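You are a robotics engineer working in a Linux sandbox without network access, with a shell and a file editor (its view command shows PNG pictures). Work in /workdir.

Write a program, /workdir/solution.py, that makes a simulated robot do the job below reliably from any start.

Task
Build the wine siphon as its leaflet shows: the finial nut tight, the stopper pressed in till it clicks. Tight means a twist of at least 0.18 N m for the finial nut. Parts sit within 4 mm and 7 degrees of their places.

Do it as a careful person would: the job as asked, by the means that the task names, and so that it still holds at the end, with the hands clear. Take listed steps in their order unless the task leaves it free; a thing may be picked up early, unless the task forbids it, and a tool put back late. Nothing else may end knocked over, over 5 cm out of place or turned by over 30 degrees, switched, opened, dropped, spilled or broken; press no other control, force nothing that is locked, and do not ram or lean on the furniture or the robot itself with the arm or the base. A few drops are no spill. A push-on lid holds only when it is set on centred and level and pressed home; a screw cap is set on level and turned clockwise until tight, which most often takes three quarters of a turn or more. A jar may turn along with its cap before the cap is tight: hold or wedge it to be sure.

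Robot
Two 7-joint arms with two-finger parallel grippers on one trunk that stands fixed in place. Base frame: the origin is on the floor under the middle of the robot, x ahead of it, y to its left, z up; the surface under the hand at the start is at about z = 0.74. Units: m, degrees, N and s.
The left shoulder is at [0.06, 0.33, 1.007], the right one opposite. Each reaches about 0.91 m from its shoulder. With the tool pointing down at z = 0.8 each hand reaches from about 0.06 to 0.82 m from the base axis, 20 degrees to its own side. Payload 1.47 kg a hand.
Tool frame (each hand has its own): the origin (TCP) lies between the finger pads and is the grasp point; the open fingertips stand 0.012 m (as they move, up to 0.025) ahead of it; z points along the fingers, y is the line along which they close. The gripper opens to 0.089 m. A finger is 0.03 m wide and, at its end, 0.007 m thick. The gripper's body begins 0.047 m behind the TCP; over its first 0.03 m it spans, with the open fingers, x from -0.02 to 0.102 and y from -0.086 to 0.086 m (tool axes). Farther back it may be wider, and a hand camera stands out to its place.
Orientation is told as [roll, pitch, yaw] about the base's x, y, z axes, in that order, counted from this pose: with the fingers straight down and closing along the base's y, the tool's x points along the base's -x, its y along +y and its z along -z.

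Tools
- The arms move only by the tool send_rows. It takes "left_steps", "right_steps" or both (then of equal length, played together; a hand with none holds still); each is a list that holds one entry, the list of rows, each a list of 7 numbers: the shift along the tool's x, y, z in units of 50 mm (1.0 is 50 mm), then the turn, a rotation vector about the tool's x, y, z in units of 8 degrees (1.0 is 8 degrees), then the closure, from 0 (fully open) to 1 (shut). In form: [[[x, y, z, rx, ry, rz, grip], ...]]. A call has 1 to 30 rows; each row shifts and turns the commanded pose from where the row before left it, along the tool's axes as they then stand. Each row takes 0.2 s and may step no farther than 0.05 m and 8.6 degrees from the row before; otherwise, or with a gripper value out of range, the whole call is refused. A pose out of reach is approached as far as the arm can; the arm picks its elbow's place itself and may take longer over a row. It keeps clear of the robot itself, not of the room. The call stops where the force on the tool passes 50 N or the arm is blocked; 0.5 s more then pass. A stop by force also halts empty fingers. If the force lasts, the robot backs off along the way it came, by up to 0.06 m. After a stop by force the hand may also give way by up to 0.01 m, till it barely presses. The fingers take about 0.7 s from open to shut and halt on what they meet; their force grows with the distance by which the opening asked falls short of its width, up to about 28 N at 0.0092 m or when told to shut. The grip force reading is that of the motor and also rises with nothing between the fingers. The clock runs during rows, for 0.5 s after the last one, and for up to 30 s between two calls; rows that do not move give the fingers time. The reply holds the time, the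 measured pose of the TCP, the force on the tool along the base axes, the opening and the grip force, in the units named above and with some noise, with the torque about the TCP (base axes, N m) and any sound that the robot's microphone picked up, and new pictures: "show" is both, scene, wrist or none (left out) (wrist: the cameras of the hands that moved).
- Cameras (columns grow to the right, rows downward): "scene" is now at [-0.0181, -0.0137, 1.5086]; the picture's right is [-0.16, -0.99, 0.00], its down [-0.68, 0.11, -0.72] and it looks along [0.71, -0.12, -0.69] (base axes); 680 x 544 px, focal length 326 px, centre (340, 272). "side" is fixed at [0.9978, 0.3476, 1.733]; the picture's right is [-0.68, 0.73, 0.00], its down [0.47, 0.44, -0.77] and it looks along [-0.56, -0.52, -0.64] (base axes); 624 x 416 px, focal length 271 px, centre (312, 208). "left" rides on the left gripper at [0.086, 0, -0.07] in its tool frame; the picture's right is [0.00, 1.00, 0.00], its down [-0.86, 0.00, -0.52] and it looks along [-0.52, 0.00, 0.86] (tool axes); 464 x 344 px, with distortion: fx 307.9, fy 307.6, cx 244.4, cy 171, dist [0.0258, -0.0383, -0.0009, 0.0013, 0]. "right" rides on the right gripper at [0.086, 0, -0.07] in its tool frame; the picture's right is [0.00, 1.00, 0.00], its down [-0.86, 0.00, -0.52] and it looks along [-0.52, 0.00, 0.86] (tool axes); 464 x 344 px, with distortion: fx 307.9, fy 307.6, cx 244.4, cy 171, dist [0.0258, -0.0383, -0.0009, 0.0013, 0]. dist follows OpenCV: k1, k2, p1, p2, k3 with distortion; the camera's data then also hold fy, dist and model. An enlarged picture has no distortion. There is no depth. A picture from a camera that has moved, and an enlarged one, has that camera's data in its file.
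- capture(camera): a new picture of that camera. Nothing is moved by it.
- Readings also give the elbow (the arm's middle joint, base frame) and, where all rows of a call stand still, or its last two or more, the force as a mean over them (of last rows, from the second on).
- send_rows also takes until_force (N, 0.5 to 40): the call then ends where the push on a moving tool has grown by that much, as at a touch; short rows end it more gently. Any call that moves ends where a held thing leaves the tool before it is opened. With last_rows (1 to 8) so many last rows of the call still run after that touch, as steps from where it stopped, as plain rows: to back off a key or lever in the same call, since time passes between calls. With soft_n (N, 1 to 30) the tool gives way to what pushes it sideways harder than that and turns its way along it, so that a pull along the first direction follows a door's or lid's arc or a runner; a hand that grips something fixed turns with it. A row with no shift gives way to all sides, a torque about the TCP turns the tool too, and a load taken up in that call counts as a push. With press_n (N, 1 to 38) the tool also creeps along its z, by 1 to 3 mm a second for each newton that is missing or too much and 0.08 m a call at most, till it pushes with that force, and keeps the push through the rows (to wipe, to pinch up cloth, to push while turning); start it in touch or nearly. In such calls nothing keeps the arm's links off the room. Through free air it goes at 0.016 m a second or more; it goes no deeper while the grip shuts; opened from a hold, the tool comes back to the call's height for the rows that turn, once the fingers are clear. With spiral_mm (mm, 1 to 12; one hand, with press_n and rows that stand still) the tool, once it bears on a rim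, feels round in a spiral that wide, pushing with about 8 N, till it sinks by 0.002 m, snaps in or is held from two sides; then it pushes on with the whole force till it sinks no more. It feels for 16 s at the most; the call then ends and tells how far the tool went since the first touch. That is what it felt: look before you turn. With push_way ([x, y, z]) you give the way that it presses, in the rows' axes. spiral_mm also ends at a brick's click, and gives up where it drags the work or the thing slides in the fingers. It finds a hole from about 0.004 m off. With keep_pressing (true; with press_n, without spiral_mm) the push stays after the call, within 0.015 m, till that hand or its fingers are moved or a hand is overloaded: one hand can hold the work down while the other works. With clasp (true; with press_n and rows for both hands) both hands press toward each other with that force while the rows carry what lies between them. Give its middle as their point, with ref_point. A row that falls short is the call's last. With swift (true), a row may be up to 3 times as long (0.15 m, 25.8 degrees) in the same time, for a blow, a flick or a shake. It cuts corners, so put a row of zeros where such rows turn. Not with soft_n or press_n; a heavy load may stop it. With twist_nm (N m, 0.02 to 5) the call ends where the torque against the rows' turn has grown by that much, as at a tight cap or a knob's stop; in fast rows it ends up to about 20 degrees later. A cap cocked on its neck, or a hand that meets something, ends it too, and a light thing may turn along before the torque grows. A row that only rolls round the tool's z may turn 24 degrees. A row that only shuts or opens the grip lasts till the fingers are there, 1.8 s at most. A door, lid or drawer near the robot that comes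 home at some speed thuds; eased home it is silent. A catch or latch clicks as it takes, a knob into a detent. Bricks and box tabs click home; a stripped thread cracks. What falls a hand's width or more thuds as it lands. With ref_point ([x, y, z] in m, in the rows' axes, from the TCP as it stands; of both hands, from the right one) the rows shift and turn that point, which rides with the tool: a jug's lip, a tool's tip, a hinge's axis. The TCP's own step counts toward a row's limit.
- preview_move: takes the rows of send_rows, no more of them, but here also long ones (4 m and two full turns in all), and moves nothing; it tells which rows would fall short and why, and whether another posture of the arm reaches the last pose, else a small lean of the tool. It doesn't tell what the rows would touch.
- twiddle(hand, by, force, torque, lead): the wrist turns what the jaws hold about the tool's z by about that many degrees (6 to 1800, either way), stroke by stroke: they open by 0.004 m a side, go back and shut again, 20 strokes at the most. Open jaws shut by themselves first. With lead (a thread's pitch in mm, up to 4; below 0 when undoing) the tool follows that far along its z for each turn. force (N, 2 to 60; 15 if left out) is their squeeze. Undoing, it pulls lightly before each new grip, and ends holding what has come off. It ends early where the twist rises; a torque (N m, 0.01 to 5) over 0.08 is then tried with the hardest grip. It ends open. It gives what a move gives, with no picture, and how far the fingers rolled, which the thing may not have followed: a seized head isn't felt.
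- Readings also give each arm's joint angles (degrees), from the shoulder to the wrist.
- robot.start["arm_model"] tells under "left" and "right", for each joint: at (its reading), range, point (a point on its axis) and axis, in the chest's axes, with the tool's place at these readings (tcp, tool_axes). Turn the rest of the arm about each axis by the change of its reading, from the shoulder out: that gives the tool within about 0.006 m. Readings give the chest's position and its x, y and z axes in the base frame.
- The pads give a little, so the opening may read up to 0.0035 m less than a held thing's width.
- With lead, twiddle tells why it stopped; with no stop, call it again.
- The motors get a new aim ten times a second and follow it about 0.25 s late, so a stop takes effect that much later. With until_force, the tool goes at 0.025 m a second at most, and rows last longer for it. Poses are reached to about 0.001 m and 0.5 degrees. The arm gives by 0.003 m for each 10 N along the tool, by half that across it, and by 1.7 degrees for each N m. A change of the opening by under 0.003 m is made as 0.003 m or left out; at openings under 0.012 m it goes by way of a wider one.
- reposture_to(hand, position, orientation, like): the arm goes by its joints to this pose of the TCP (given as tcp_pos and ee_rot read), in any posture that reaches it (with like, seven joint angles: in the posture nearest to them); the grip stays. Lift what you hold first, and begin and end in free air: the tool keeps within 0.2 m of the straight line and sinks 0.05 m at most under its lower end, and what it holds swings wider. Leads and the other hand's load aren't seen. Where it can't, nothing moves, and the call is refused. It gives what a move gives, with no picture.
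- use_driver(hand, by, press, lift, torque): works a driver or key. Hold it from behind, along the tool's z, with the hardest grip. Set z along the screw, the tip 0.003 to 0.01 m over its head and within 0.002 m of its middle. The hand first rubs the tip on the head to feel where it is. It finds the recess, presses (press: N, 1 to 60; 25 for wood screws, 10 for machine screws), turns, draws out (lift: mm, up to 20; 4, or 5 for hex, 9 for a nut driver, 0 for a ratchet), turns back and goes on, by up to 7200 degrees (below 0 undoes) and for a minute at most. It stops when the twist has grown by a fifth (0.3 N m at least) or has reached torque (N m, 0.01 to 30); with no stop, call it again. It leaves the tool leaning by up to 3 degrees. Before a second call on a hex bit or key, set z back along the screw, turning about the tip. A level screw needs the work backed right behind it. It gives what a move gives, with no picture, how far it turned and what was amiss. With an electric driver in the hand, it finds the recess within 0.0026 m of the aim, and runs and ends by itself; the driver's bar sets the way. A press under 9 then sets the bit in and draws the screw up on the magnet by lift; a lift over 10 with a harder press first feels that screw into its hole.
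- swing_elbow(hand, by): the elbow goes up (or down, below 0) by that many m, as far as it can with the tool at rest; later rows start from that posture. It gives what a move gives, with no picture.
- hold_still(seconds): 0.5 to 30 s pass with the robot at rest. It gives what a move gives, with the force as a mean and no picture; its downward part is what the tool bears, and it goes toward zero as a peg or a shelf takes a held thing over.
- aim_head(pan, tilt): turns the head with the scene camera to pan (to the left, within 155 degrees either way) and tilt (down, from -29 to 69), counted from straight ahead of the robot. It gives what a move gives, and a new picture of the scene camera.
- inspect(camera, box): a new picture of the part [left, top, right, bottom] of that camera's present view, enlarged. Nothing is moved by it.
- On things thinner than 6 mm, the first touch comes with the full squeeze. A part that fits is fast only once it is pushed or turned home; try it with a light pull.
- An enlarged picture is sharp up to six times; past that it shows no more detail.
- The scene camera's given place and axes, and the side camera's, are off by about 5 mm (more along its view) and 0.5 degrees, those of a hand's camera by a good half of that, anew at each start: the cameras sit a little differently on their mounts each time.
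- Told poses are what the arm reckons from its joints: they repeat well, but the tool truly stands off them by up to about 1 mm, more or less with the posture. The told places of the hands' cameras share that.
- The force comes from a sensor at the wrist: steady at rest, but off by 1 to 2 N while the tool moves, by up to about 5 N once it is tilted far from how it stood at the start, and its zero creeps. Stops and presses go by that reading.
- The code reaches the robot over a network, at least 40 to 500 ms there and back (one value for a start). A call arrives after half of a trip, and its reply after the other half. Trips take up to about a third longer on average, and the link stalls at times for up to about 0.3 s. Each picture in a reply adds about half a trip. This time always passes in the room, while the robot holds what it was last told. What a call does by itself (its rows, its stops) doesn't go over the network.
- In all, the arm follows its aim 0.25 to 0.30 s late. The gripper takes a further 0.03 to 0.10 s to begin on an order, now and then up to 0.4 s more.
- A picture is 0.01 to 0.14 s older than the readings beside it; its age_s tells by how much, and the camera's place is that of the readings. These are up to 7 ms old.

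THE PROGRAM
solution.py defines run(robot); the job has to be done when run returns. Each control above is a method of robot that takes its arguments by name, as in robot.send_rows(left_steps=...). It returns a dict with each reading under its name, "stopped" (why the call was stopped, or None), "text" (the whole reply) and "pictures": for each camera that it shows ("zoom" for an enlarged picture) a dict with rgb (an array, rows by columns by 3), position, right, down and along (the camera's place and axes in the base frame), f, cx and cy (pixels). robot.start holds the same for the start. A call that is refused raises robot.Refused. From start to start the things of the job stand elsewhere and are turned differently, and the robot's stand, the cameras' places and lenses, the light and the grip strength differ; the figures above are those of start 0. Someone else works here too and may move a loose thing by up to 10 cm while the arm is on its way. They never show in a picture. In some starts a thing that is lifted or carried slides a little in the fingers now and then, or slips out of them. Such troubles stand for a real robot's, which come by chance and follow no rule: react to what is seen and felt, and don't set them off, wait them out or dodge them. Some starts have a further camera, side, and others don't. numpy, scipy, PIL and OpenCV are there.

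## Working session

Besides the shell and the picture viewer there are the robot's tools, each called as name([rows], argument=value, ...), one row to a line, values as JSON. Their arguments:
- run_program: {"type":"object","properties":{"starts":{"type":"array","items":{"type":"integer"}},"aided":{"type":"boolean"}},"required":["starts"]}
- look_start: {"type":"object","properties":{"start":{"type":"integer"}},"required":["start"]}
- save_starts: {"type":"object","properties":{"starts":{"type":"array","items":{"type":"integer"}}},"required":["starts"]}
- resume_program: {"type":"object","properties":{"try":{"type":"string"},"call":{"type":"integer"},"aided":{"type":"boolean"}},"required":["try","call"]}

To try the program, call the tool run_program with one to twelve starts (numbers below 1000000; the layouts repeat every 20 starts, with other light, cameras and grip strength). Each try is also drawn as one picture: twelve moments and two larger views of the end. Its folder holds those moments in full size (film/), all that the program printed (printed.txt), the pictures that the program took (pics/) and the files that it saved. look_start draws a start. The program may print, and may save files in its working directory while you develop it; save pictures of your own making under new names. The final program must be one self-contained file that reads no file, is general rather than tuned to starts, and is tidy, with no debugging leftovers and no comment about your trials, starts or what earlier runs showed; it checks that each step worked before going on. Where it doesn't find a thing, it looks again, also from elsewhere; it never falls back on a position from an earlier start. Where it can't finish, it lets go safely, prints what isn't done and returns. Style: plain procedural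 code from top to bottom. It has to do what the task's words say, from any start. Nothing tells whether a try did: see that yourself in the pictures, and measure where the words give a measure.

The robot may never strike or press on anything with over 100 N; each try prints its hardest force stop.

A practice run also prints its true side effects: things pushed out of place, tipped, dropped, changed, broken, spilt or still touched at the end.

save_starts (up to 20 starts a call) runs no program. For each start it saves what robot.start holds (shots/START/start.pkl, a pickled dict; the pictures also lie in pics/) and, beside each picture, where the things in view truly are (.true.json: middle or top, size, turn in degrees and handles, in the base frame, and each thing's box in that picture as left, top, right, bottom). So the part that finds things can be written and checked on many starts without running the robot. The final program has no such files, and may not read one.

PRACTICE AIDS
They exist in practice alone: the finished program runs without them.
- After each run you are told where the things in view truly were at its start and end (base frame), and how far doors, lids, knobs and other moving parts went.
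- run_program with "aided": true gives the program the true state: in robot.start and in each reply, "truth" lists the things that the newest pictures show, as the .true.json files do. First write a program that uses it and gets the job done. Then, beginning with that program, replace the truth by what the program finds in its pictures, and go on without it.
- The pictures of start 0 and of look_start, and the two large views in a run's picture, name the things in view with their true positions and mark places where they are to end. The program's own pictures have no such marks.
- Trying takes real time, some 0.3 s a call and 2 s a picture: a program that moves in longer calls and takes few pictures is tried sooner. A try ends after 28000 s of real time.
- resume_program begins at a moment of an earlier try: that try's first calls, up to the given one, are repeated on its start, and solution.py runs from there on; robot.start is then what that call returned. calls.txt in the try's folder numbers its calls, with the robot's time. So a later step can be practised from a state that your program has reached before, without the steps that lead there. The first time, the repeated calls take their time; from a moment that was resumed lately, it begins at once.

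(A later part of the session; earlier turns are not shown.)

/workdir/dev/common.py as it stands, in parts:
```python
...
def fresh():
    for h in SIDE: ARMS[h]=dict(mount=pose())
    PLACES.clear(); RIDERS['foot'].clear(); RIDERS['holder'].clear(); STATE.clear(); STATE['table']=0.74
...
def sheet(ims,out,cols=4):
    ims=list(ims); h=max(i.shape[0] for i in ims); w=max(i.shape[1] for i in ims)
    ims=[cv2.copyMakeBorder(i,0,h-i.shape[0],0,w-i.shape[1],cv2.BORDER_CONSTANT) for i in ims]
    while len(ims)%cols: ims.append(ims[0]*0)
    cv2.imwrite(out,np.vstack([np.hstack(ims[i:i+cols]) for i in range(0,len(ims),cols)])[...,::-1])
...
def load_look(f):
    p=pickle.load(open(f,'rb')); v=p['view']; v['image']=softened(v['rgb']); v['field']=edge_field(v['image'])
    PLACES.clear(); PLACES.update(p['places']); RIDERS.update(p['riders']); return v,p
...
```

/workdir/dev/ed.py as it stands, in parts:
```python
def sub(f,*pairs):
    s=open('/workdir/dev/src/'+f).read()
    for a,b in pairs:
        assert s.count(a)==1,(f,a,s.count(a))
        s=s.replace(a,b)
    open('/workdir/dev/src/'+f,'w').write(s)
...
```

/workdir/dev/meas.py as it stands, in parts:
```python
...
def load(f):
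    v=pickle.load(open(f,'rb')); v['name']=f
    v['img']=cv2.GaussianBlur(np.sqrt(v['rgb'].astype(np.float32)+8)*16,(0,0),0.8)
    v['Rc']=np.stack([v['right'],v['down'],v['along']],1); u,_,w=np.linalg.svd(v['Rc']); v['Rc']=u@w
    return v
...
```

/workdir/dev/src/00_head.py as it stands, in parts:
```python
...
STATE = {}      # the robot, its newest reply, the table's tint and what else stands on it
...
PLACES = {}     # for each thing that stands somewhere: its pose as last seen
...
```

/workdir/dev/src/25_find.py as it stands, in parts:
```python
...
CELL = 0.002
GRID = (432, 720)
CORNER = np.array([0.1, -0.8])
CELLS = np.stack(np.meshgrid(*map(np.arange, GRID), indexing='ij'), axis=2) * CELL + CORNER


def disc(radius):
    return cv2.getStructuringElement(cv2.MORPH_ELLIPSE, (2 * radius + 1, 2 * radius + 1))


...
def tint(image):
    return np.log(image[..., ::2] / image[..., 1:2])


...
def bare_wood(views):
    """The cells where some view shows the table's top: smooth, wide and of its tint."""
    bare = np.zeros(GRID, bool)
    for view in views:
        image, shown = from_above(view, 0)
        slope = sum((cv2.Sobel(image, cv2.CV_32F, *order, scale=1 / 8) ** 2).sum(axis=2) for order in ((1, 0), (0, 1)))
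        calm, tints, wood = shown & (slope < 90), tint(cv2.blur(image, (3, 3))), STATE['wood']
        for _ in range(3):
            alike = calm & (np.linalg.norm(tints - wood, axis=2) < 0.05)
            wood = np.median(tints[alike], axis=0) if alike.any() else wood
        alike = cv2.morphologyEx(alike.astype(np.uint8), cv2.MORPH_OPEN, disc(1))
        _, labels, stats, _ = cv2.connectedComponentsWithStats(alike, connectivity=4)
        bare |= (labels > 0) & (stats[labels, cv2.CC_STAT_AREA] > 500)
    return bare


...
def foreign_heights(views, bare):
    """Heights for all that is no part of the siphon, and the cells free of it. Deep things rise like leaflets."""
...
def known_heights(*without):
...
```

```bash
cd /workdir/dev; sed -n 1,330p src/50_steps*
```

```text
# ---------------------------------------------------------------- looking around

def look(hand):
    rows, columns = STATE['robot'].start['pictures'][hand]['rgb'].shape[:2]
    picture = STATE['robot'].inspect(camera=hand, box=[0, 0, columns, rows])['pictures']['zoom']
    tool = measured_pose(hand)
    if ARMS[hand]['holds']:
        PLACES[ARMS[hand]['holds']] = tool @ ARMS[hand]['held']
    return view_of(picture, hand, tool, float(reading(hand, 'finger_gap')))


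def lookout(hand, x, y, z):
    side = SIDE[hand]
    return np.array([x, y, z, side * max(0, side * bearing(hand, [x, y, z]) + 25), 0])


def moving_points(hand):
    """The hand, as it is and as it is told to open, and what it holds, in the tool's frame."""
    arm = ARMS[hand]
    load = [carry(arm['held'], SHAPES[arm['holds']][0][:, 0])] if arm['holds'] else []
    return np.vstack([*hand_points(float(reading(hand, 'finger_gap'))), *hand_points(WIDEST * (1 - arm['grip'])), *load])


def travel(hand, goal):
    """Takes the hand, with what it holds, over everything to a stance."""
    arm = ARMS[hand]
    start = arm['stance']
    if 'foreign' not in STATE or np.all(abs(goal - start) < [0.012, 0.012, 1, 8, 5]):
        high = max(goal[2], start[2])
        way = np.array([raised(start, high - start[2]), raised(goal, high - goal[2]), goal])
    else:
        way = route(hand, start, goal, height_map(arm['holds']), moving_points(hand))
    if way is None:
        raise Trouble(f'the {hand} hand finds no way to {np.round(goal, 3)}')
    if way[0, 2] > start[2] + 0.02:
        move(hand, way[0], pace=0.01 if arm['holds'] else 0.03)
    move(hand, way, pace=0.02 if arm['holds'] else 0.03)


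def park(hand):
    """Takes the hand to its own side, high over the table, with the arm in its usual posture."""
    goal = lookout(hand, 0.33, 0.42 * SIDE[hand], TABLE + 0.32)
    if abs(ARMS[hand]['stance'] - goal).max() < 0.01:
        return
    if 'foreign' not in STATE:
        goal[3] += 360 * round((ARMS[hand]['stance'][3] - goal[3]) / 360)
    travel(hand, goal)
    if abs(reading(hand, 'joint angles') - POSTURE).max() > 35:
        note('reposture', hand, reading(hand, 'joint angles'))
        call('reposture_to', hand=hand, position=goal[:3].tolist(), orientation=[0, 0, wrap(goal[3])], like=POSTURE)
        adopt_measured(hand)


def overview(spots):
    """Pictures of the table from these spots of either hand."""
    views = {hand: [] for hand in SIDE}
    for hand in SIDE:
        ARMS[hand]['grip'] = 0.0
        park(hand)
    for hand, side in SIDE.items():
        for x, y, height in spots:
            travel(hand, lookout(hand, x, y * side, TABLE + height))
            views[hand].append(look(hand))
        park(hand)
        if not PLACES:
            calibrate(hand, views[hand])
    return views['left'] + views['right']


def views_around(place):
    """Three pictures of a place on the table, from different sides."""
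    hand, other = ('left', 'right') if place[1] > 0 else ('right', 'left')
    park(other)
    ARMS[hand]['grip'] = 0.0
    maps, points, views = height_map(), moving_points(hand), []
    for turned in (0, 55, 110):
        stance = lookout(hand, *place, TABLE + 0.25) + [0, 0, 0, SIDE[hand] * turned, 0]
        reach = place - 0.04 * turn(z=stance[3])[:2, 0] - shoulder(hand)[:2]
        stance[:2] = shoulder(hand)[:2] + reach * np.clip(np.linalg.norm(reach), 0.25, 0.62) / np.linalg.norm(reach)
        travel(hand, raised(stance, lacking(hand, stance, maps, points)))
        views.append(look(hand))
    return views


def survey():
    """Finds the foot, the holder and the loose parts, and what else is in the way."""
    views, spare, bare = overview(LOOKOUTS[0]), LOOKOUTS[1:], None
    for name in ('foot', 'holder', 'cork', 'arm', 'cup', 'leaf', 'dish', 'nut'):
        if name == 'holder':
            STATE['wood'] = wood_tint(views)
            bare = bare_wood(views)
            PLACES.update(IN_HOLDER, holder=pose())
            RIDERS['holder'] += IN_HOLDER
        while not find(name, views, bare):
            if not spare:
                raise Trouble(f'the {name} is not to be seen')
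            views += overview(spare.pop(0))
            bare = None if bare is None else bare_wood(views)
    for hand in SIDE:
        calibrate_depth(hand, views)
    STATE['foreign'], STATE['free'] = foreign_heights(views, bare)


def spotted(name, views, places):
    """Searches the views for a thing. A part may also have dropped into its seat, or back into the holder."""
    if name in RIDERS:
        return find(name, views, bare_wood(views), least=0.4)
    seats = [seat_of(name) @ DROOPS.get(name, pose())] if SEATS[name][0] in ('foot', *RIDERS['foot']) else []
    if not find_fallen(name, views, places, slots_of(name) + seats):
        return False
    RIDERS['holder'] += [name] * in_slot(name, PLACES[name])
    return True


def search(name):
    """Finds a lost thing: around its last place, or else around the likeliest one on the whole table."""
    for spots in (None, *LOOKOUTS):
        if spots and not spotted(name, overview(spots), TILES):
            continue
        for _ in range(3):
            place = centre_of(name, PLACES[name])[:2]
            if not spotted(name, views_around(place), [place]):
                break
            if np.linalg.norm(centre_of(name, PLACES[name])[:2] - place) < 0.045:
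                return
    raise Trouble(f'the {name} is not to be seen')


def miss(name):
    LOST.add(name)
    raise Trouble(f'the {name} is not where it should be')


def refit(name, views, spread, about=(0, 0, 0), axes=np.eye(3)):
    """Measures a thing near its recorded place, turning it about a point of its own. Gives its pose and the share."""
    others = [mesh[1] for mesh in scenery(name, *RIDERS.get(name, ()))]
    where, share = fit(views, with_riders(name), PLACES[name], spread, others, pose(carry(PLACES[name], about), axes))
    note('refit', name, round(share, 2), ((carry(where, about) - carry(PLACES[name], about)) * 1000).round(1), Rotation.from_matrix(where[:3, :3] @ PLACES[name][:3, :3].T).as_rotvec(degrees=True).round(1))
    return where, share


def adjust(name, views, spread, about=(0, 0, 0)):
    """Corrects the place of a part that rests in another thing. Tells whether it showed there."""
    where, share = refit(name, views, spread, about)
    if share > SEEN:
        PLACES[name] = where
    return share > SEEN


def confirm(name, views):
    """Updates the place of a thing on the table. It is missed if the last view should show it and doesn't."""
    outline, _ = outline_points(placed(SHAPES[name], PLACES[name]), views[-1]['camera'][:3, 3], 0.003, [])
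    if name in RIDERS and in_frame(views[-1], project(views[-1], outline)).mean() < 0.3:
        return
    keyed = name in PERIODS or not on_end(PLACES[name])
    spread = np.array([3, 3, 0, 0, 0, keyed * 0.25 / abs(SHAPES[name][1]).max()])
    about = grip_point(name) if name in GRIPS else (0, 0, 0)
    where, share = refit(name, views[-1:], spread, about)
    if share < SEEN:
        miss(name)
    if len(views) > 1:
        joint, joint_share = refit(name, views, spread / 2, about)
        where = joint if joint_share > 0.8 * share else where
    record(name, where)


# ---------------------------------------------------------------- taking a part

def settle(hand, stance):
    """Brings the hand exactly to a stance nearby. Gives the offset that its aim needs for that."""
    offset = np.zeros(5)
    for _ in range(4):
        move(hand, stance + offset, pace=0.01)
        error = stance_error(hand, stance)
        if np.linalg.norm(error[:2]) < 0.0005:
            break
        offset += error * [1, 1, 0, 0, 0]
    return offset


def choose(name, goal):
    """The best way to move a part to goal that the arm can follow, with the other hand out of the way."""
    for hand in SIDE:
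        if abs(reading(hand, 'joint angles')[2]) > 60:
            park(hand)
    maps = height_map(name)
    points = np.vstack(hand_points(GRIPS[name][4] / 1000))
    for _, hand, grasp, release, spot in options(name, PLACES[name], goal, maps)[:40]:
        load = carry(np.linalg.inv(tool_pose(grasp)) @ PLACES[name], SHAPES[name][0][:, 0])
        there = route(hand, ARMS[hand]['stance'], grasp, maps, points)
        onward = route(hand, grasp, raised(release, depth_at(name, goal) + 0.015), maps, np.vstack([points, load]))
        if there is not None and onward is not None:
            park('left' if hand == 'right' else 'right')
            if in_reach(hand, np.vstack([there, onward, release])):
                STATE['plan'] = hand, grasp[3]
                note('plan', name, hand, grasp.round(3), release.round(3), (spot * 1000).round(1))
                return hand, grasp, release, spot
    return None


def holding(hand, name):
    return 0.6 < reading(hand, 'finger_gap') * 1000 / GRIPS[name][3] < 1.45


def approach(name, hand, grasp, spot):
    """Looks at a part from above and from close by. Gives the stance that grips it."""
    planned = PLACES[name]
    base = 'holder' if name in RIDERS['holder'] else 'foot' if near_seat(name, planned) else None
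    hover = top_over_pads(name, planned, grasp) + 0.012
    ARMS[hand]['grip'] = 1 - GRIPS[name][4] / 1000 / WIDEST
    stance, views = grasp, []
    for close in (False, True):
        travel(hand, raised(stance, hover) if close else vantage(hand, raised(stance, hover), 0.06, (0, 0.5, 1)))
        views.append(look(hand))
        confirm(base or name, views)
        if base and not adjust(name, views, (0.7, 0.7, 0, 0.3, 0.3, name in PERIODS), grip_point(name)) and close:
            miss(name)
        turned = wrap(facing(PLACES[name]) - facing(planned))
        stance = stance_at(name, PLACES[name], spot, grasp[3] + turned, grasp[4])
        if np.linalg.norm(stance[:2] - grasp[:2]) > 0.012 or abs(turned) > 15:
            miss(name)
    return stance + settle(hand, raised(stance, hover))


def feel(hand, way, pace, limit):
    """A slow move that ends at a touch. Tells whether there was one."""
    stopped = follow(hand, way, pace, until_force=limit)
    if stopped and 'as much as was asked' not in stopped:
        raise Trouble(f'the {hand} hand was stopped: {stopped}')
    return bool(stopped)


def take(name, hand, grasp, spot):
    """Grips a part, and notes how it sits in the fingers."""
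    arm = ARMS[hand]
    stance = approach(name, hand, grasp, spot)
    for limit in (4, 5):
        if not feel(hand, raised(stance, -0.0006), 0.004, limit):
            break
    if stance_error(hand, stance)[2] < -0.0025:
        raise Trouble(f'the hand touched something on its way to the {name}')
    if arm['stance'][2] > stance[2] + 0.0001:
        move(hand, raised(arm['stance'], 0.001))
    gap = set_grip(hand, 0)
    note('gripped', name, gap, (stance_error(hand, stance) * [1000, 1000, 1000, 1, 1]).round(1), reading(hand, 'joint angles').round(), reading(hand, 'elbow').round(2))
    if abs(gap * 1000 - GRIPS[name][3]) > 4:
        raise Trouble(f'the fingers closed to {gap * 1000:.0f} mm on the {name}')
    # The pads centre the part, turn its axis into their plane and lie flat on its faces.
    axes = tool_pose(stance)[:3, :3].T @ PLACES[name][:3, :3]
    across = turn(z=heading(axes[1]) - wrap(heading(axes[1]), 90) * (name in PERIODS))[:, 0]
    held = pose(axes=axes @ Rotation.align_vectors([axes[1]], [across])[0].as_matrix())
    middle = carry(np.linalg.inv(measured_pose(hand)) @ PLACES[name], grip_point(name))
    held[:3, 3] = middle * [1, 0, 1] - carry(held, grip_point(name))
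    arm.update(holds=name, held=held, taken=held, origin=(stance, PLACES[name]))
    unlist(name)


def measure_held(hand, view):
    """Updates how the part sits in the fingers, where it may have slid."""
    arm = ARMS[hand]
    name = arm['holds']
    if not holding(hand, name):
        raise Trouble(f'the {name} has left the fingers')
    PLACES[name] = view['tool'] @ arm['taken']
    where, share = refit(name, [view], (0.4, 0.3, 0.4, 0.5, 1, 0.5), grip_point(name), view['tool'][:3, :3])
    for spread in ((2, 0.5, 4, 1.5, 7, 1.5), (3, 0.5, 8, 1.5, 16, 1.5)):
        if share < 0.75:
            slid, slid_share = refit(name, [view], spread, grip_point(name), view['tool'][:3, :3])
            if slid_share > share + 0.1: note('SLID', name)
            if slid_share > share + 0.1:
                where, share, arm['taken'] = slid, slid_share, np.linalg.inv(view['tool']) @ slid
    if share < 0.25:
        raise Trouble(f'the {name} does not show in the fingers')
    PLACES[name], arm['held'] = where, np.linalg.inv(view['tool']) @ where


# ---------------------------------------------------------------- setting a part down

def aligned(hand, near, goal):
    """The stance near a planned one that puts what the hand holds at goal."""
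    name, held = ARMS[hand]['holds'], ARMS[hand]['held']
    stance = np.array([0, 0, 0, near[3], wrap(leans(tool_pose(np.zeros(5)) @ held, 0)[0] - leans(goal, near[3])[0])])
    if name in PERIODS and upright(goal):
        stance[3] += wrap(facing(goal) - facing(tool_pose(stance) @ held), PERIODS[name])
    stance[:3] = goal[:3, 3] - (tool_pose(stance) @ held)[:3, 3]
    return stance


def lower(hand, stance, depth, slack, push):
    """Lowers the hand by feel from just over a mouth, giving way sideways. Tells how far it stays above the stance."""
    aim = raised(stance + settle(hand, raised(stance, max(depth, slack) + 0.004)), -0.006)
    calm = reading(hand, 'wrist_force')
    for limit in (3, 3.5, (3.5 + push) / 2, max(push, 3.5)):
        touched = feel(hand, [[*aim[:2], *ARMS[hand]['stance'][2:]], aim], 0.002, limit)
        short, force = -stance_error(hand, stance)[2], reading(hand, 'wrist_force') - calm
        note('lower', limit, touched, round(short * 1000, 1), force.round(1))
        if not touched or short < slack / 2 or (short > depth - 0.001 and limit > 3):
            break
        aim[:2] += np.clip(force[:2] * 0.0005, -0.001, 0.001)
    return short


def line_up(hand, name, release):
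    """Carries the held part over its seat and measures both. Gives the stance that seats it."""
    parent, mouth, depth = SEATS[name][:3]
    views = []
    for close in (False, True):
        stance = raised(aligned(hand, release, seat_of(name)), depth / 1000 + 0.011)
        travel(hand, stance if close else vantage(hand, stance, 0.04))
        views.append(look(hand))
        measure_held(hand, views[-1])
        confirm('foot', views)
        if parent != 'foot':
            adjust(parent, views, (1, 1, 0, 0.3, 0.3, parent in PERIODS), np.array(mouth) / 1000)
    stance = aligned(hand, release, seat_of(name))
    if name == 'nut' and (abs(stance[4]) > 3.5 or np.linalg.norm(stance[:2] - seat_of(name)[:2, 3]) > 0.0025):
        raise Trouble('the nut has slid off the middle of the fingers')
    return stance


def insert(hand, name, release):
    """Lowers the held part into its seat. Where it lands on the rim, it is measured anew and tried all around."""
    depth, slack, push = np.array(SEATS[name][2:]) / [1000, 1000, 1]
    for radius, count in ((0, 1), (0, 1), (0.0014, 5), (0.0026, 7)):
        stance = line_up(hand, name, release)
        for angle in np.arange(count) * 2 * math.pi / count:
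            note('insert', name)
            short = lower(hand, stance + [radius * math.cos(angle), radius * math.sin(angle), 0, 0, 0], depth, slack, push)
            if -0.005 < short < slack:
                return
```

```bash
cd /workdir/dev; sed -n 331,630p src/50_steps*; cat build.py ed.py hooks.py
```

```text
            move(hand, raised(ARMS[hand]['stance'], max(depth - short, 0) + 0.005), pace=0.005)
    raise Trouble(f'the {name} does not go into its place')


def centre(hand, name):
    """Shifts the held part within the play of its seat, so that the stack stays over the dish."""
    view = look(hand)
    measure_held(hand, view)
    adjust('foot', [view], (1, 1, 0, 0, 0, 0.1))
    off = seat_of('dish')[:2, 3] - carry(PLACES[name], grip_point(name))[:2]
    shift = off * min(0.8, PLAY[name] / (np.linalg.norm(off) + 1e-9))
    note('centre', name, (off * 1000).round(1))
    if np.linalg.norm(shift) > 0.0005:
        settle(hand, stance_of(view['tool'], ARMS[hand]['stance'][3]) + [*shift, 0.0004, 0, 0])


def let_go(hand):
    """Opens the fingers a little and lifts them straight up, clear of what they held."""
    arm = ARMS[hand]
    name, arm['holds'] = arm['holds'], None
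    PLACES[name] = measured_pose(hand) @ arm['held']
    set_grip(hand, GRIPS[name][4] / 1000)
    move(hand, raised(arm['stance'], top_over_pads(name, PLACES[name], arm['stance']) + 0.03), pace=0.01)


def set_down(hand, release, goal):
    """Sets what the hand holds on the table or into the holder."""
    name = ARMS[hand]['holds']
    travel(hand, raised(aligned(hand, release, goal), depth_at(name, goal) + 0.025))
    measure_held(hand, look(hand))
    lower(hand, aligned(hand, release, goal), depth_at(name, goal), 0.005, 5)
    let_go(hand)
    PLACES[name] = goal
    RIDERS['holder'] += [name] * in_slot(name, goal)


def free_places(name, rest):
    """Poses for a part on bare table, the best first: roomy, near the part and away from the foot."""
    clear = STATE['free'] & (height_map(name)[0] <= 0)
    margins = cv2.distanceTransform(clear.astype(np.uint8), cv2.DIST_L2, 5) * CELL
    from_part, from_foot = (np.linalg.norm(CELLS - PLACES[thing][:2, 3], axis=2) for thing in (name, 'foot'))
    merit = 4 * np.minimum(margins, 0.09) + 2 * np.minimum(from_foot, 0.24) - from_part - CELLS[..., 0]
    merit[margins < 0.03] = -math.inf
    for _ in range(8):
        spot = CELLS[np.unravel_index(merit.argmax(), GRID)]
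        merit[np.linalg.norm(CELLS - spot, axis=2) < 0.06] = -math.inf
        for yaw in range(0, 360, 30) if name in PERIODS or not upright(rest) else [0]:
            where = pose([*spot, TABLE], turn(z=yaw)) @ rest
            if margins[cells_under(carry(where, SHAPES[name][0][:, 0]))].min() > 0.018:
                yield where


def drag(name):
    """Slides a part that no hand can take towards bare table, under the shut fingertips."""
    maps, points, corners = height_map(name), hand_points(0), carry(PLACES[name], SHAPES[name][0][:, 0])
    crowding = cv2.GaussianBlur(np.clip(maps[0] + 0.03 * ~STATE['free'], 0, 0.06), (0, 0), 12)
    crowding += 0.1 * (maps[0] > corners[:, 2].min() - TABLE + 0.005)
    way = min((0.045 * turn(z=yaw)[:, 0] for yaw in range(0, 360, 15)),
              key=lambda way: sum(crowding[cells_under(corners + way * share)].mean() for share in (0.2, 0.5, 1)))
    tops, found = np.unique(corners[corners[:, 2] > corners[:, 2].max() - 0.003].round(3), axis=0), []
    for hand, top, yaw, pitch in itertools.product(SIDE, tops[::len(tops) // 8 + 1], range(0, 360, 20), (0, 40, -40)):
        cost, stance = rate(hand, tip_stance(top, yaw, pitch), maps, points, 0.05)
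        if cost < math.inf:
            cost += abs(pitch) / 30 + 10 * np.linalg.norm(top - centre_of(name, PLACES[name]) - 0.3 * way)
            found.append((cost + rate(hand, stance + [*way, 0, 0], maps, points, 0.05)[0], hand, stance))
    cost, hand, stance = min(found, key=lambda option: option[0], default=(math.inf, None, None))
    if cost == math.inf or name in RIDERS['holder'] or corners[:, 2].min() > TABLE + 0.022:
        raise Trouble(f'no hand can take the {name}')
    STATE['plan'] = hand, stance[3]
    note('drag', name, hand, stance.round(3), way.round(3))
    park('left' if hand == 'right' else 'right')
    ARMS[hand]['grip'] = 1.0
    travel(hand, raised(stance, 0.02))
    LOST.add(name)
    if feel(hand, raised(stance, -0.008), 0.0015, 3):
        start = raised(stance_of(measured_pose(hand), stance[3]), -0.0012)
        feel(hand, [start, start + [*way, 0, 0]], 0.003, 12)
    move(hand, raised(ARMS[hand]['stance'], 0.03), pace=0.01)


def stopovers(name):
    """Poses from which a part can go on to its seat, the best first: standing, or else lying."""
    maps = height_map(name)
    yield from slots_of(name) * (name in TOPPLING and name not in RIDERS['holder'])
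    for tilt in RESTS[name][name in TOPPLING:2]:
        ranked = []
        for rank, goal in enumerate(free_places(name, resting(name, turn(y=tilt)))):
            after = seat_of(name) if tilt == 0 else slots_of(name)[0] if name in TOPPLING else pose([*goal[:2, 3], TABLE])
            ranked += [(option[0] + 0.005 * rank, rank, goal) for option in options(name, goal, after, maps)[:1]]
        yield from (goal for _, _, goal in sorted(ranked)[:30])


def relay(name):
    """Moves a part that cannot go straight to its seat."""
    for goal in stopovers(name):
        plan = choose(name, goal)
        if plan:
            hand, grasp, release, spot = plan
            take(name, hand, grasp, spot)
            set_down(hand, release, goal)
            travel(hand, vantage(hand, ARMS[hand]['stance'], 0.02, (0, 0.5, 1)))
            confirm('holder' if name in RIDERS['holder'] else name, [look(hand)])
            return
    drag(name)


# ---------------------------------------------------------------- making parts fast

def screw(hand):
    """Turns the nut that the hand holds on the stud until it is tight."""
    arm = ARMS[hand]
    start, rolled = np.array([*PLACES['nut'][:2, 3], *arm['stance'][2:4], 0]), 0
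    for _ in range(8):
        reply = call('twiddle', hand=hand, by=540, lead=1.0, torque=0.26)
        stopped, rolled = reply['stopped'] or '', rolled + reply['fingers rolled']
        STATE['turns'] += reply['fingers rolled'] / 360
        if 'torque asked for' in stopped and STATE['turns'] < 3:
            call('twiddle', hand=hand, by=-360 * (STATE['turns'] + 1), lead=-1.0)
            stopped = 'it jams, with nothing to clamp yet'
        arm['grip'] = 1.0 if holding(hand, 'nut') else 1 - float(reading(hand, 'finger_gap')) / WIDEST
        adopt_measured(hand)
        note('twiddle', rolled, stopped, ((arm['stance'] - start) * [1000, 1000, 1000, 1, 1]).round(1))
        if 'nothing' in stopped:
            raise Trouble(f'the nut does not run on its thread: {stopped}')
        if 'torque asked for' in stopped:
            arm['held'] = np.linalg.inv(measured_pose(hand)) @ pose([0, 0, -THREAD]) @ seat_of('nut')
            return True
        move(hand, raised(start, -min(rolled / 360000, THREAD)), pace=0.002)
    return False


def clicked():
    return 'snap' in STATE['heard'] or 'click' in STATE['heard']


def press(hand):
    """Pushes straight down in small steps until the stopper clicks, and takes the push off again."""
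    calm, start = reading(hand, 'wrist_force'), stance_of(measured_pose(hand), ARMS[hand]['stance'][3])
    for _ in range(30):
        drift = stance_error(hand, start)
        if clicked() or reading(hand, 'wrist_force')[2] - calm[2] > 33 or drift[2] > 0.005:
            break
        if follow(hand, raised(ARMS[hand]['stance'], -0.0013) + drift * [0.7, 0.7, 0, 0, 0], pace=0.0015):
            break
    note('press', (reading(hand, 'wrist_force') - calm).round(1), (stance_error(hand, start) * [1000, 1000, 1000, 1, 1]).round(1), clicked())
    move(hand, stance_of(measured_pose(hand), start[3]), pace=0.002)
    return clicked()


def press_with_tips(hand):
    """Presses the stopper home with the shut fingertips."""
    set_grip(hand, 0)
    lower(hand, tip_stance(carry(PLACES['stopper'], [0, 0, 0.025]), *ARMS[hand]['stance'][3:]), 0, 0.005, 3)
    press(hand)
    move(hand, raised(ARMS[hand]['stance'], 0.04), pace=0.01)
    set_grip(hand, GRIPS['stopper'][4] / 1000)
    return clicked()


# ---------------------------------------------------------------- the steps of the leaflet

def in_seat(name):
    where, seat = PLACES[name], seat_of(name)
    off = (where[:3, 3] - seat[:3, 3]) * 1000
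    return (np.linalg.norm(off[:2]) < 3.6 and -10 < off[2] < SEATS[name][3] + 1
            and tilt_of(where) < MAY_LEAN.get(name, 4.5)
            and abs(wrap(facing(where) - facing(seat), PERIODS.get(name, 1))) < 6)


def shows_at_seat(name, hand, sunk=0.0):
    """Measures a part that should rest in its seat, from a second side if it seems not to. Tells whether it shows."""
    expected = pose([0, 0, -sunk]) @ seat_of(name) @ DROOPS.get(name, pose())
    keyed, loose = 3 * (name in PERIODS), 2 * (name in DROOPS)
    views = [look(hand)]
    while True:
        PLACES[name] = expected
        near, share = refit(name, views, (1, 1, 0.2 + loose / 3, 0.7 + loose, 0.7 + loose, keyed))
        far, far_share = refit(name, views, (2, 2, 5, 5, 5, keyed))
        PLACES[name] = far if far_share > share + 0.06 else near
        note('sits', name, round(max(share, far_share), 2), ((PLACES[name] - expected)[:3, 3] * 1000).round(1), round(angle_between(PLACES[name][:3, 2], [0, 0, 1]), 1), in_seat(name))
        if in_seat(name) and share > 0.48:
            PLACES[name] = near
            return True
        if len(views) > 1:
            return max(share, far_share) > 0.45
        sides = [raised(ARMS[hand]['stance'], 0.02) + [0, 0, 0, by, 0] for by in (40, -40, 20, -20)]
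        travel(hand, min(sides, key=lambda stance: max(0.7, strain(hand, stance))))
        views.append(look(hand))


def clear_hand(hand):
    """Puts back what the hand still holds. An empty hand is lifted clear, and what has left it counts as lost."""
    arm = ARMS[hand]
    name = arm['holds']
    if name and holding(hand, name):
        set_down(hand, *arm['origin'])
        return
    if name:
        PLACES[name], arm['holds'] = measured_pose(hand) @ arm['held'], None
        LOST.add(name)
    if reading(hand, 'finger_gap') > 0.004:
        set_grip(hand, min(WIDEST, reading(hand, 'finger_gap') + 0.015))
    follow(hand, vantage(hand, arm['stance'], 0.06), pace=0.01)
    adopt_measured(hand)
    if name and np.linalg.norm(arm['stance'][:2] - seat_of(name)[:2, 3]) < 0.03:
        set_grip(hand, WIDEST)
        if shows_at_seat(name, hand):
            LOST.remove(name)


def stand_up(name):
    """One try at standing a lying part on the table. Tells whether it stands."""
    if not upright(PLACES[name]):
        relay(name)
    return upright(PLACES[name])


def add_part(name):
    """One try at a step of the leaflet. Tells whether the part is fast in its place afterwards."""
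    if in_seat(name) and name not in ('nut', 'stopper'):
        return True
    plan = choose(name, seat_of(name))
    if not plan:
        relay(name)
        return False
    hand, grasp, release, spot = plan
    take(name, hand, grasp, spot)
    if not in_seat(name):
        insert(hand, name, release)
        PLACES[name] = measured_pose(hand) @ ARMS[hand]['held']
        STATE.update(turns=0, heard='')
    fast = screw(hand) if name == 'nut' else press(hand) if name == 'stopper' else True
    if name in PLAY:
        centre(hand, name)
    let_go(hand)
    if not shows_at_seat(name, hand, THREAD * (name == 'nut' and fast)):
        miss(name)
    if name == 'stopper' and in_seat(name) and not fast:
        fast = press_with_tips(hand) and shows_at_seat(name, hand)
    return fast and in_seat(name)


def persist(step, name):
    """Tries a step until it has worked, clearing the hand after each mishap. Tells whether it has."""
    STATE['failed'], mishap = [], False
    for _ in range(12):
        try:
            if mishap:
                clear_hand(STATE['plan'][0])
                STATE['failed'] += [] if LOST else [STATE['plan']]
            mishap = False
            for thing in sorted(LOST):
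                search(thing)
                LOST.remove(thing)
            if step(name):
                return True
        except Trouble as trouble:
            print(f'Trying again, as {trouble}.')
            note('TROUBLE', name, trouble)
            mishap = True
    return False


def build():
    survey()
    persist(stand_up, 'nut')
    for name in SEATS:
        if not persist(add_part, name):
            raise Trouble(f'the {name} could not be set in its place')
        RIDERS['foot'].append(name)
        if name == 'nut':
            PLACES.update({part: seat_of(part) for part in DROOPS})


def run(robot):
    STATE.update(robot=robot, reply=robot.start, plan=('right', 0), heard='', turns=0)
    for hand in SIDE:
        ARMS[hand] = dict(grip=0.0, mount=pose(), holds=None)
        adopt_measured(hand)
    try:
        build()
    except Trouble as trouble:
        print(f'Giving up, as {trouble}.')
    for hand in sorted(SIDE, key=lambda hand: hand != STATE['plan'][0]):
        for _ in range(3):
            try:
                if ARMS[hand]['holds']:
                    clear_hand(hand)
                park(hand)
                break
            except Trouble as trouble:
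                print(f'While clearing the {hand} hand, {trouble}.')
    missing = [name for name in SEATS if name not in RIDERS['foot']]
    print('Not done: ' + ', '.join(missing) + '.' if missing else 'The siphon is built.')
import glob,sys,re
src='\n\n'.join(open(f).read().strip('\n')+'\n' for f in sorted(glob.glob('/workdir/dev/src/*.py')))
if 'final' in sys.argv:
    src=re.sub(r"^ *(if [^\n]*: )?note\([^\n]*\n",'',src,flags=re.M)
else: src+=''.join(open(f'/workdir/dev/{f}.py').read() for f in ['hooks']+sys.argv[1:])
compile(src,'s','exec'); open('/workdir/solution.py','w').write(src); print(len(src.splitlines()),'lines')
def sub(f,*pairs):
    s=open('/workdir/dev/src/'+f).read()
    for a,b in pairs:
        assert s.count(a)==1,(f,a,s.count(a))
        s=s.replace(a,b)
    open('/workdir/dev/src/'+f,'w').write(s)
def block(f,start,end,new):
    s=open('/workdir/dev/src/'+f).read(); a=s.index(start); b=s.index(end,a) if end else len(s)
    open('/workdir/dev/src/'+f,'w').write(s[:a]+new+s[b:])


# ================================================================ development hooks
import time as _time, traceback as _tb, pickle as _pk
np.set_printoptions(suppress=True, linewidth=250)
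_LOG = open('log.txt', 'w'); _N = dict(look=0, t0=_time.time())
_NAMES={'copper drip dish':'dish','stoneware tasting cup':'cup','square iron post':'post','ring arm':'arm','iron vine leaf':'leaf','cork ring':'cork','siphon flask':'flask','ice tube':'tube','finial nut':'nut','tube stopper':'stopper','parts holder':'holder','siphon foot':'foot'}
_TRUTH = {}; _T = {}
def _mid(name, where):
    v = SHAPES[name][1].reshape(-1, 3); return carry(where, (v.min(0) + v.max(0)) / 2)
def note(*a):
    _LOG.write(f"{STATE['reply']['time']:6.1f} L{_N['look']} " + ' '.join(map(str, a)) + '\n'); _LOG.flush()
    if a[0] == 'TROUBLE':
        _N['tr'] = _N.get('tr', 0) + 1
        if _N['tr'] > 16: raise RuntimeError('too many troubles')
def _take_truth(r):
    for t in r.get('truth') or []:
        if t['name'] in _NAMES: _TRUTH[_NAMES[t['name']]] = t
class _Robot:
    def __init__(self, robot): self._r = robot; self.start = robot.start; self.Refused = robot.Refused
    def __getattr__(self, k):
        def f(**kw):
            if STATE['reply']['time'] > 2800: raise RuntimeError('too long')
            t0 = _time.time(); r = getattr(self._r, k)(**kw); _take_truth(r); _T[k] = _T.get(k, 0) + _time.time() - t0
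            if r.get('stopped') and 'as much as was asked' not in r['stopped']: note('STOP', k, r['stopped'])
            if r.get('heard'): note('HEARD', r['heard'])
            for key in r:
                if 'out of reach' in key: note('REACH', key)
            return r
        return f
_look, _refit, _run = look, refit, run
_print = print
def print(*a):
    note('PRINT', *a)
    if not str(a[0]).startswith('Trying'): _print(*a)
def look(hand):
    v = _look(hand); _N['look'] += 1; v['n'] = _N['look']; v['draw'] = cv2.resize(v['rgb'], None, fx=1.5, fy=1.5, interpolation=cv2.INTER_CUBIC)
    cv2.putText(v['draw'], f"L{v['n']} {hand[0]}", (4, 22), 0, 0.7, (255, 255, 0), 2); cv2.imwrite(f"v{v['n']:03d}.jpg", v['draw'][..., ::-1])
    _pk.dump(dict(view={k: v[k] for k in ('camera', 'f', 'centre', 'rgb', 'tool', 'fingers')}, places=dict(PLACES), riders={k: list(x) for k, x in RIDERS.items()}, truth=dict(_TRUTH), hand=hand, holds=ARMS[hand]['holds'], gap=float(reading(hand, 'finger_gap'))), open(f"v{v['n']:03d}.pkl", 'wb'))
    return v
def refit(name, views, *a, **k):
    where, share = _refit(name, views, *a, **k); v = views[-1]
    if name in _TRUTH and STATE['robot'].start.get('truth'): note('      true err', name, ((_mid(name, where) - _TRUTH[name]['centre']) * 1000).round(1), 'tilt', round(angle_between(where[:3, 2], [0, 0, 1]), 1), _TRUTH[name]['tilt'])
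    try:
        px, n, _ = expected_edges(v, placed(SHAPES[name], where), pose(where[:3, 3]), [m[1] for m in scenery(name)], True)
        m, s, _ = edge_misses(v, px, n, 2)
        for p, mm, ss in zip(px, m, s):
            x, y = np.round((p + 0.5) * 1.5 - 0.5).astype(int); cv2.circle(v['draw'], (int(x), int(y)), 1, (0, 255, 0) if abs(mm) < 1 and ss > 3 else (255, 0, 255), -1)
        cv2.imwrite(f"v{v['n']:03d}.jpg", v['draw'][..., ::-1])
    except Exception: pass
    return where, share
def run(robot):
    try: _run(_Robot(robot))
    except Exception: note(_tb.format_exc()); print('CRASH', _tb.format_exc()[-80:])
    note('END real', round(_time.time() - _N['t0']), {k: round(v) for k, v in _T.items()}, 'cpu', round(_time.process_time()))
_survey = survey
def survey():
    _survey(); _pk.dump((dict(PLACES), STATE['foreign'], STATE['free'], STATE['wood']), open('world2.pkl', 'wb'))
```

```bash
cd /workdir/dev; cat t_bare.py wm.py common.py t_stud.py; ls /workdir; ls /workdir/runs* 2>/dev/null | tail -50
```

```text
exec(open('/workdir/dev/common.py').read())
ims=[]
d=glob.glob(f'/workdir/runs/{sys.argv[1]}*')[0]
fresh(); vs=[load_look(f'{d}/v{k:03d}.pkl')[0] for k in range(1,9)]
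P,STATE['foreign'],STATE['free'],STATE['wood']=pickle.load(open(d+'/world2.pkl','rb')); PLACES.update(P)
print(STATE['wood'])
for v in vs[4:]:
    im,sh=from_above(v,0); b=bare_wood([v])
    rgb=np.clip((im/16)**2-8,0,255).astype(np.uint8)*sh[...,None]
    t=tint(cv2.blur(im,(3,3)))-STATE['wood']; tt=np.dstack([128+t[...,0]*1000,128+t[...,1]*1000,255*b]).clip(0,255).astype(np.uint8)*sh[...,None]
    ims+=[np.ascontiguousarray(x[::-1,::-1][100:360,330:]) for x in (rgb,tt)]
sheet(ims,'/tmp/a.png',4)
# world maps: wm.py run run ...
exec(open('/workdir/dev/common.py').read())
ims=[]
for a in sys.argv[1:]:
  for f in sorted(glob.glob(f'/workdir/runs/{a}*/world2.pkl')):
    fresh(); P,STATE['foreign'],STATE['free'],STATE['wood']=pickle.load(open(f,'rb')); PLACES.update(P)
    im=np.zeros((*GRID,3),np.uint8); im[STATE['free']]=(60,90,60); F=STATE['foreign']
    im[F>0]=np.stack([90+F[F>0]*580,40+0*F[F>0],40+0*F[F>0]],1); K=known_heights(); im[K>0]=np.stack([100+K[K>0]*900]*3,1)
    im=np.ascontiguousarray(im[::-1,::-1][30:360]); ims.append(cv2.putText(im,f.split('/')[-2],(4,22),0,0.7,(255,255,0),2))
sheet(ims,'/tmp/a.png',2)
import glob,pickle,time,sys,os
def source(upto='99'):
    return ''.join(open(f).read() for f in sorted(glob.glob('/workdir/dev/src/*.py')) if os.path.basename(f)[:2]<=upto)
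def note(*a): print(*a)
exec(compile(source(),'solution','exec'))
np.set_printoptions(suppress=True,precision=2,linewidth=200)
def load_view(f):
    p=pickle.load(open(f,'rb')); T=p['tool']
    if isinstance(T,tuple): T=pose(*T)
    return view_of(p,p['hand'],T,p.get('gap',WIDEST))
def fresh():
    for h in SIDE: ARMS[h]=dict(mount=pose())
    PLACES.clear(); RIDERS['foot'].clear(); RIDERS['holder'].clear(); STATE.clear(); STATE['table']=0.74
def overlay(view,things,creases=True,others=(),scale=1):
    im=cv2.resize(view['rgb'],None,fx=scale,fy=scale,interpolation=cv2.INTER_CUBIC)
    for mesh,where in things:
        px,n,_=expected_edges(view,placed(mesh,where),pose(where[:3,3]),others,creases)
        if len(px)==0: continue
        m,s,_=edge_misses(view,px,n,2)
        for p,mm,ss in zip(px,m,s):
            x,y=np.round((p+0.5)*scale-0.5).astype(int); cv2.circle(im,(int(x),int(y)),1 if scale>1 else 0,(0,255,0) if abs(mm)<1 and ss>3 else (255,0,255),-1)
    return im
def sheet(ims,out,cols=4):
    ims=list(ims); h=max(i.shape[0] for i in ims); w=max(i.shape[1] for i in ims)
    ims=[cv2.copyMakeBorder(i,0,h-i.shape[0],0,w-i.shape[1],cv2.BORDER_CONSTANT) for i in ims]
    while len(ims)%cols: ims.append(ims[0]*0)
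    cv2.imwrite(out,np.vstack([np.hstack(ims[i:i+cols]) for i in range(0,len(ims),cols)])[...,::-1])
NAMES={'copper drip dish':'dish','stoneware tasting cup':'cup','square iron post':'post','ring arm':'arm','iron vine leaf':'leaf','cork ring':'cork','siphon flask':'flask','ice tube':'tube','finial nut':'nut','tube stopper':'stopper','parts holder':'holder','siphon foot':'foot'}
def mid(name,where):
    v=SHAPES[name][1].reshape(-1,3); return carry(where,(v.min(0)+v.max(0))/2)
def load_look(f):
    p=pickle.load(open(f,'rb')); v=p['view']; v['image']=softened(v['rgb']); v['field']=edge_field(v['image'])
    PLACES.clear(); PLACES.update(p['places']); RIDERS.update(p['riders']); return v,p
import json
def load_zoom(f,hand='left',gap=0.06):
    p=json.load(open(f.replace('.png','.json'))); p['rgb']=cv2.imread(f)[...,::-1].copy()
    cam=pose(p['position'],np.column_stack([p['right'],p['down'],p['along']]))
    u,_,vt=np.linalg.svd(cam[:3,:3]); cam[:3,:3]=u@vt; p['right'],p['down'],p['along']=cam[:3,:3].T
    a=math.atan2(0.52,0.86); m=pose([0.086,0,-0.07],np.column_stack([[0,1,0],[-math.cos(a),0,-math.sin(a)],[-math.sin(a),0,math.cos(a)]]))
    return view_of(p,hand,cam@np.linalg.inv(m),gap)
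exec(open('/workdir/dev/common.py').read())
import re
ims=[]
for d in sorted(glob.glob('/workdir/runs/02[13]*')+glob.glob('/workdir/runs/019*')):
    L=open(d+'/log.txt').read().splitlines()
    k=[i for i,l in enumerate(L) if 'insert nut' in l]
    if not k: continue
    n=int(L[k[0]].split()[1][1:]); short=L[k[0]+1].split()[5] if ' lower ' in L[k[0]+1] else '?'
    fs=sorted(glob.glob(d+'/v*.pkl')); last=pickle.load(open(fs[-1],'rb'))
    if 'nut' not in last['truth'] or last['truth']['nut']['centre'][2]<0.89: continue
    after=[int(l.split()[1][1:]) for l in L[k[0]:] if 'sits nut' in l][0]
    fin=np.array(pickle.load(open(f'{d}/v{after:03d}.pkl','rb'))['truth']['nut']['centre'])
    fresh(); v0,_=load_look(f'{d}/v{n-1:03d}.pkl'); v1,p=load_look(f'{d}/v{n:03d}.pkl'); vs=[v0,v1]
    PLACES['foot'],_=fit(vs,with_riders('foot'),PLACES['foot'],(1,1,0,0,0,0.1))
    tn=np.array(p['truth']['nut']['centre']); en=(mid('nut',PLACES['nut'])-tn)[:2]*1000
    R=v1['tool'][:2,:2]
    es=(seat_of('nut')[:2,3]-fin[:2])*1000
    out=[]
    others=lambda *w:[m[1] for m in scenery(*w)]
    top=carry(seat_of('nut'),[0,0,0.0035])
    post=seat_of('post'); post[:2,3]=top[:2]
    stud=solid(ROUND,[(3,124),(3,133.5),(2,135),(0,135)])
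    for mesh,where,w,vv in ((stud,post,('post','nut'),vs[:1]),(SHAPES['leaf'],PLACES['leaf'],('leaf','nut'),vs[:1])):
        f,s=fit(vv,mesh,where,(1,1,0,0,0,0.5*(mesh is not stud)),others(*w),pose(where[:3,3]),size=0.01)
        pt=carry(f,[0,0,0.135]) if mesh is stud else carry(f,[0,0,0.012])
        out.append(f"{((pt[:2]-fin[:2])*1000-en)@R} {s:.2f}")
        if mesh is stud:
            im=overlay(v0,[(mesh,f)],True,others(*w),3); c=(project(v0,top)*3).astype(int); ims.append(im[max(0,c[1]-75):c[1]+75,max(0,c[0]-75):c[0]+75])
    print(d[-3:],'short',short,'foot-based',(es-en)@R,'nuterr',en@R,'| stud',out[0],'| leaf',out[1],'| true stud-foot',((fin-p['truth']['foot']['centre'])[:2]*1000))
sheet(ims,'/tmp/a.png',8)
dev
pics
runs
shots
solution.py
start0
019_start79
019_start89
020_start100
020_start101
020_start102
020_start103
020_start104
020_start105
020_start106
020_start107
020_start108
020_start109
020_start110
020_start112
021_start120
021_start121
021_start122
021_start123
021_start124
021_start125
021_start126
021_start127
021_start128
021_start129
021_start130
021_start131
022_start200
022_start201
022_start202
022_start203
022_start204
022_start205
022_start206
022_start207
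022_start208
022_start209
022_start210
022_start211
023_start200
023_start201
023_start206
023_start207
023_start212
023_start213
023_start214
023_start215
023_start216
023_start217
023_start218
023_start219
```

```bash
cd /workdir/dev; cp -r src keep/src_023; python3 - <<'E'
from ed import *
sub('25_find.py',
('''    """The cells where some view shows the table's top: smooth, wide and of its tint."""''','''    """The cells where some view shows the table's top: smooth, wide and of its tint, in light or in shade."""'''),
('''        alike = cv2.morphologyEx(alike.astype(np.uint8), cv2.MORPH_OPEN, disc(1))
''','''        shade = np.clip((tints - wood) @ SHADE / (SHADE @ SHADE), 0, 1)[..., None]
        alike = calm & (np.linalg.norm(tints - wood - shade * SHADE, axis=2) < 0.05)
        alike = cv2.morphologyEx(alike.astype(np.uint8), cv2.MORPH_OPEN, disc(1))
'''),
('''CELLS = np.stack(np.meshgrid(*map(np.arange, GRID), indexing='ij'), axis=2) * CELL + CORNER
''','''CELLS = np.stack(np.meshgrid(*map(np.arange, GRID), indexing='ij'), axis=2) * CELL + CORNER
SHADE = np.array([0.042, -0.056])   # how the wood's tint changes in a shadow
'''))
E
cat > t_for.py <<'E'
exec(open('/workdir/dev/common.py').read())
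ims=[]
def draw(label):
    im=np.zeros((*GRID,3),np.uint8); im[STATE['free']]=(60,90,60); F=STATE['foreign']
    im[F>0]=np.stack([90+F[F>0]*580,40+0*F[F>0],40+0*F[F>0]],1); K=known_heights(); im[K>0]=np.stack([100+K[K>0]*900]*3,1)
    im=np.ascontiguousarray(im[::-1,::-1][60:360]); im=cv2.resize(im,None,fx=0.65,fy=0.65,interpolation=cv2.INTER_AREA); return cv2.putText(im,label,(4,18),0,0.5,(255,255,0),1)
for a in sys.argv[1:]:
  for f in sorted(glob.glob(f'/workdir/runs/{a}*/world2.pkl')):
    d=os.path.dirname(f); fresh(); vs=[load_look(f'{d}/v{k:03d}.pkl')[0] for k in range(1,9)]
    P,STATE['foreign'],STATE['free'],STATE['wood']=pickle.load(open(f,'rb')); PLACES.clear(); PLACES.update(P)
    ims.append(draw(d[-12:]+' old'))
    STATE['foreign'],STATE['free']=foreign_heights(vs,bare_wood(vs)); ims.append(draw('new'))
sheet(ims,'/tmp/a.png',4)
E
OMP_NUM_THREADS=1 python3 t_for.py 023
```

```text
(no output)
```

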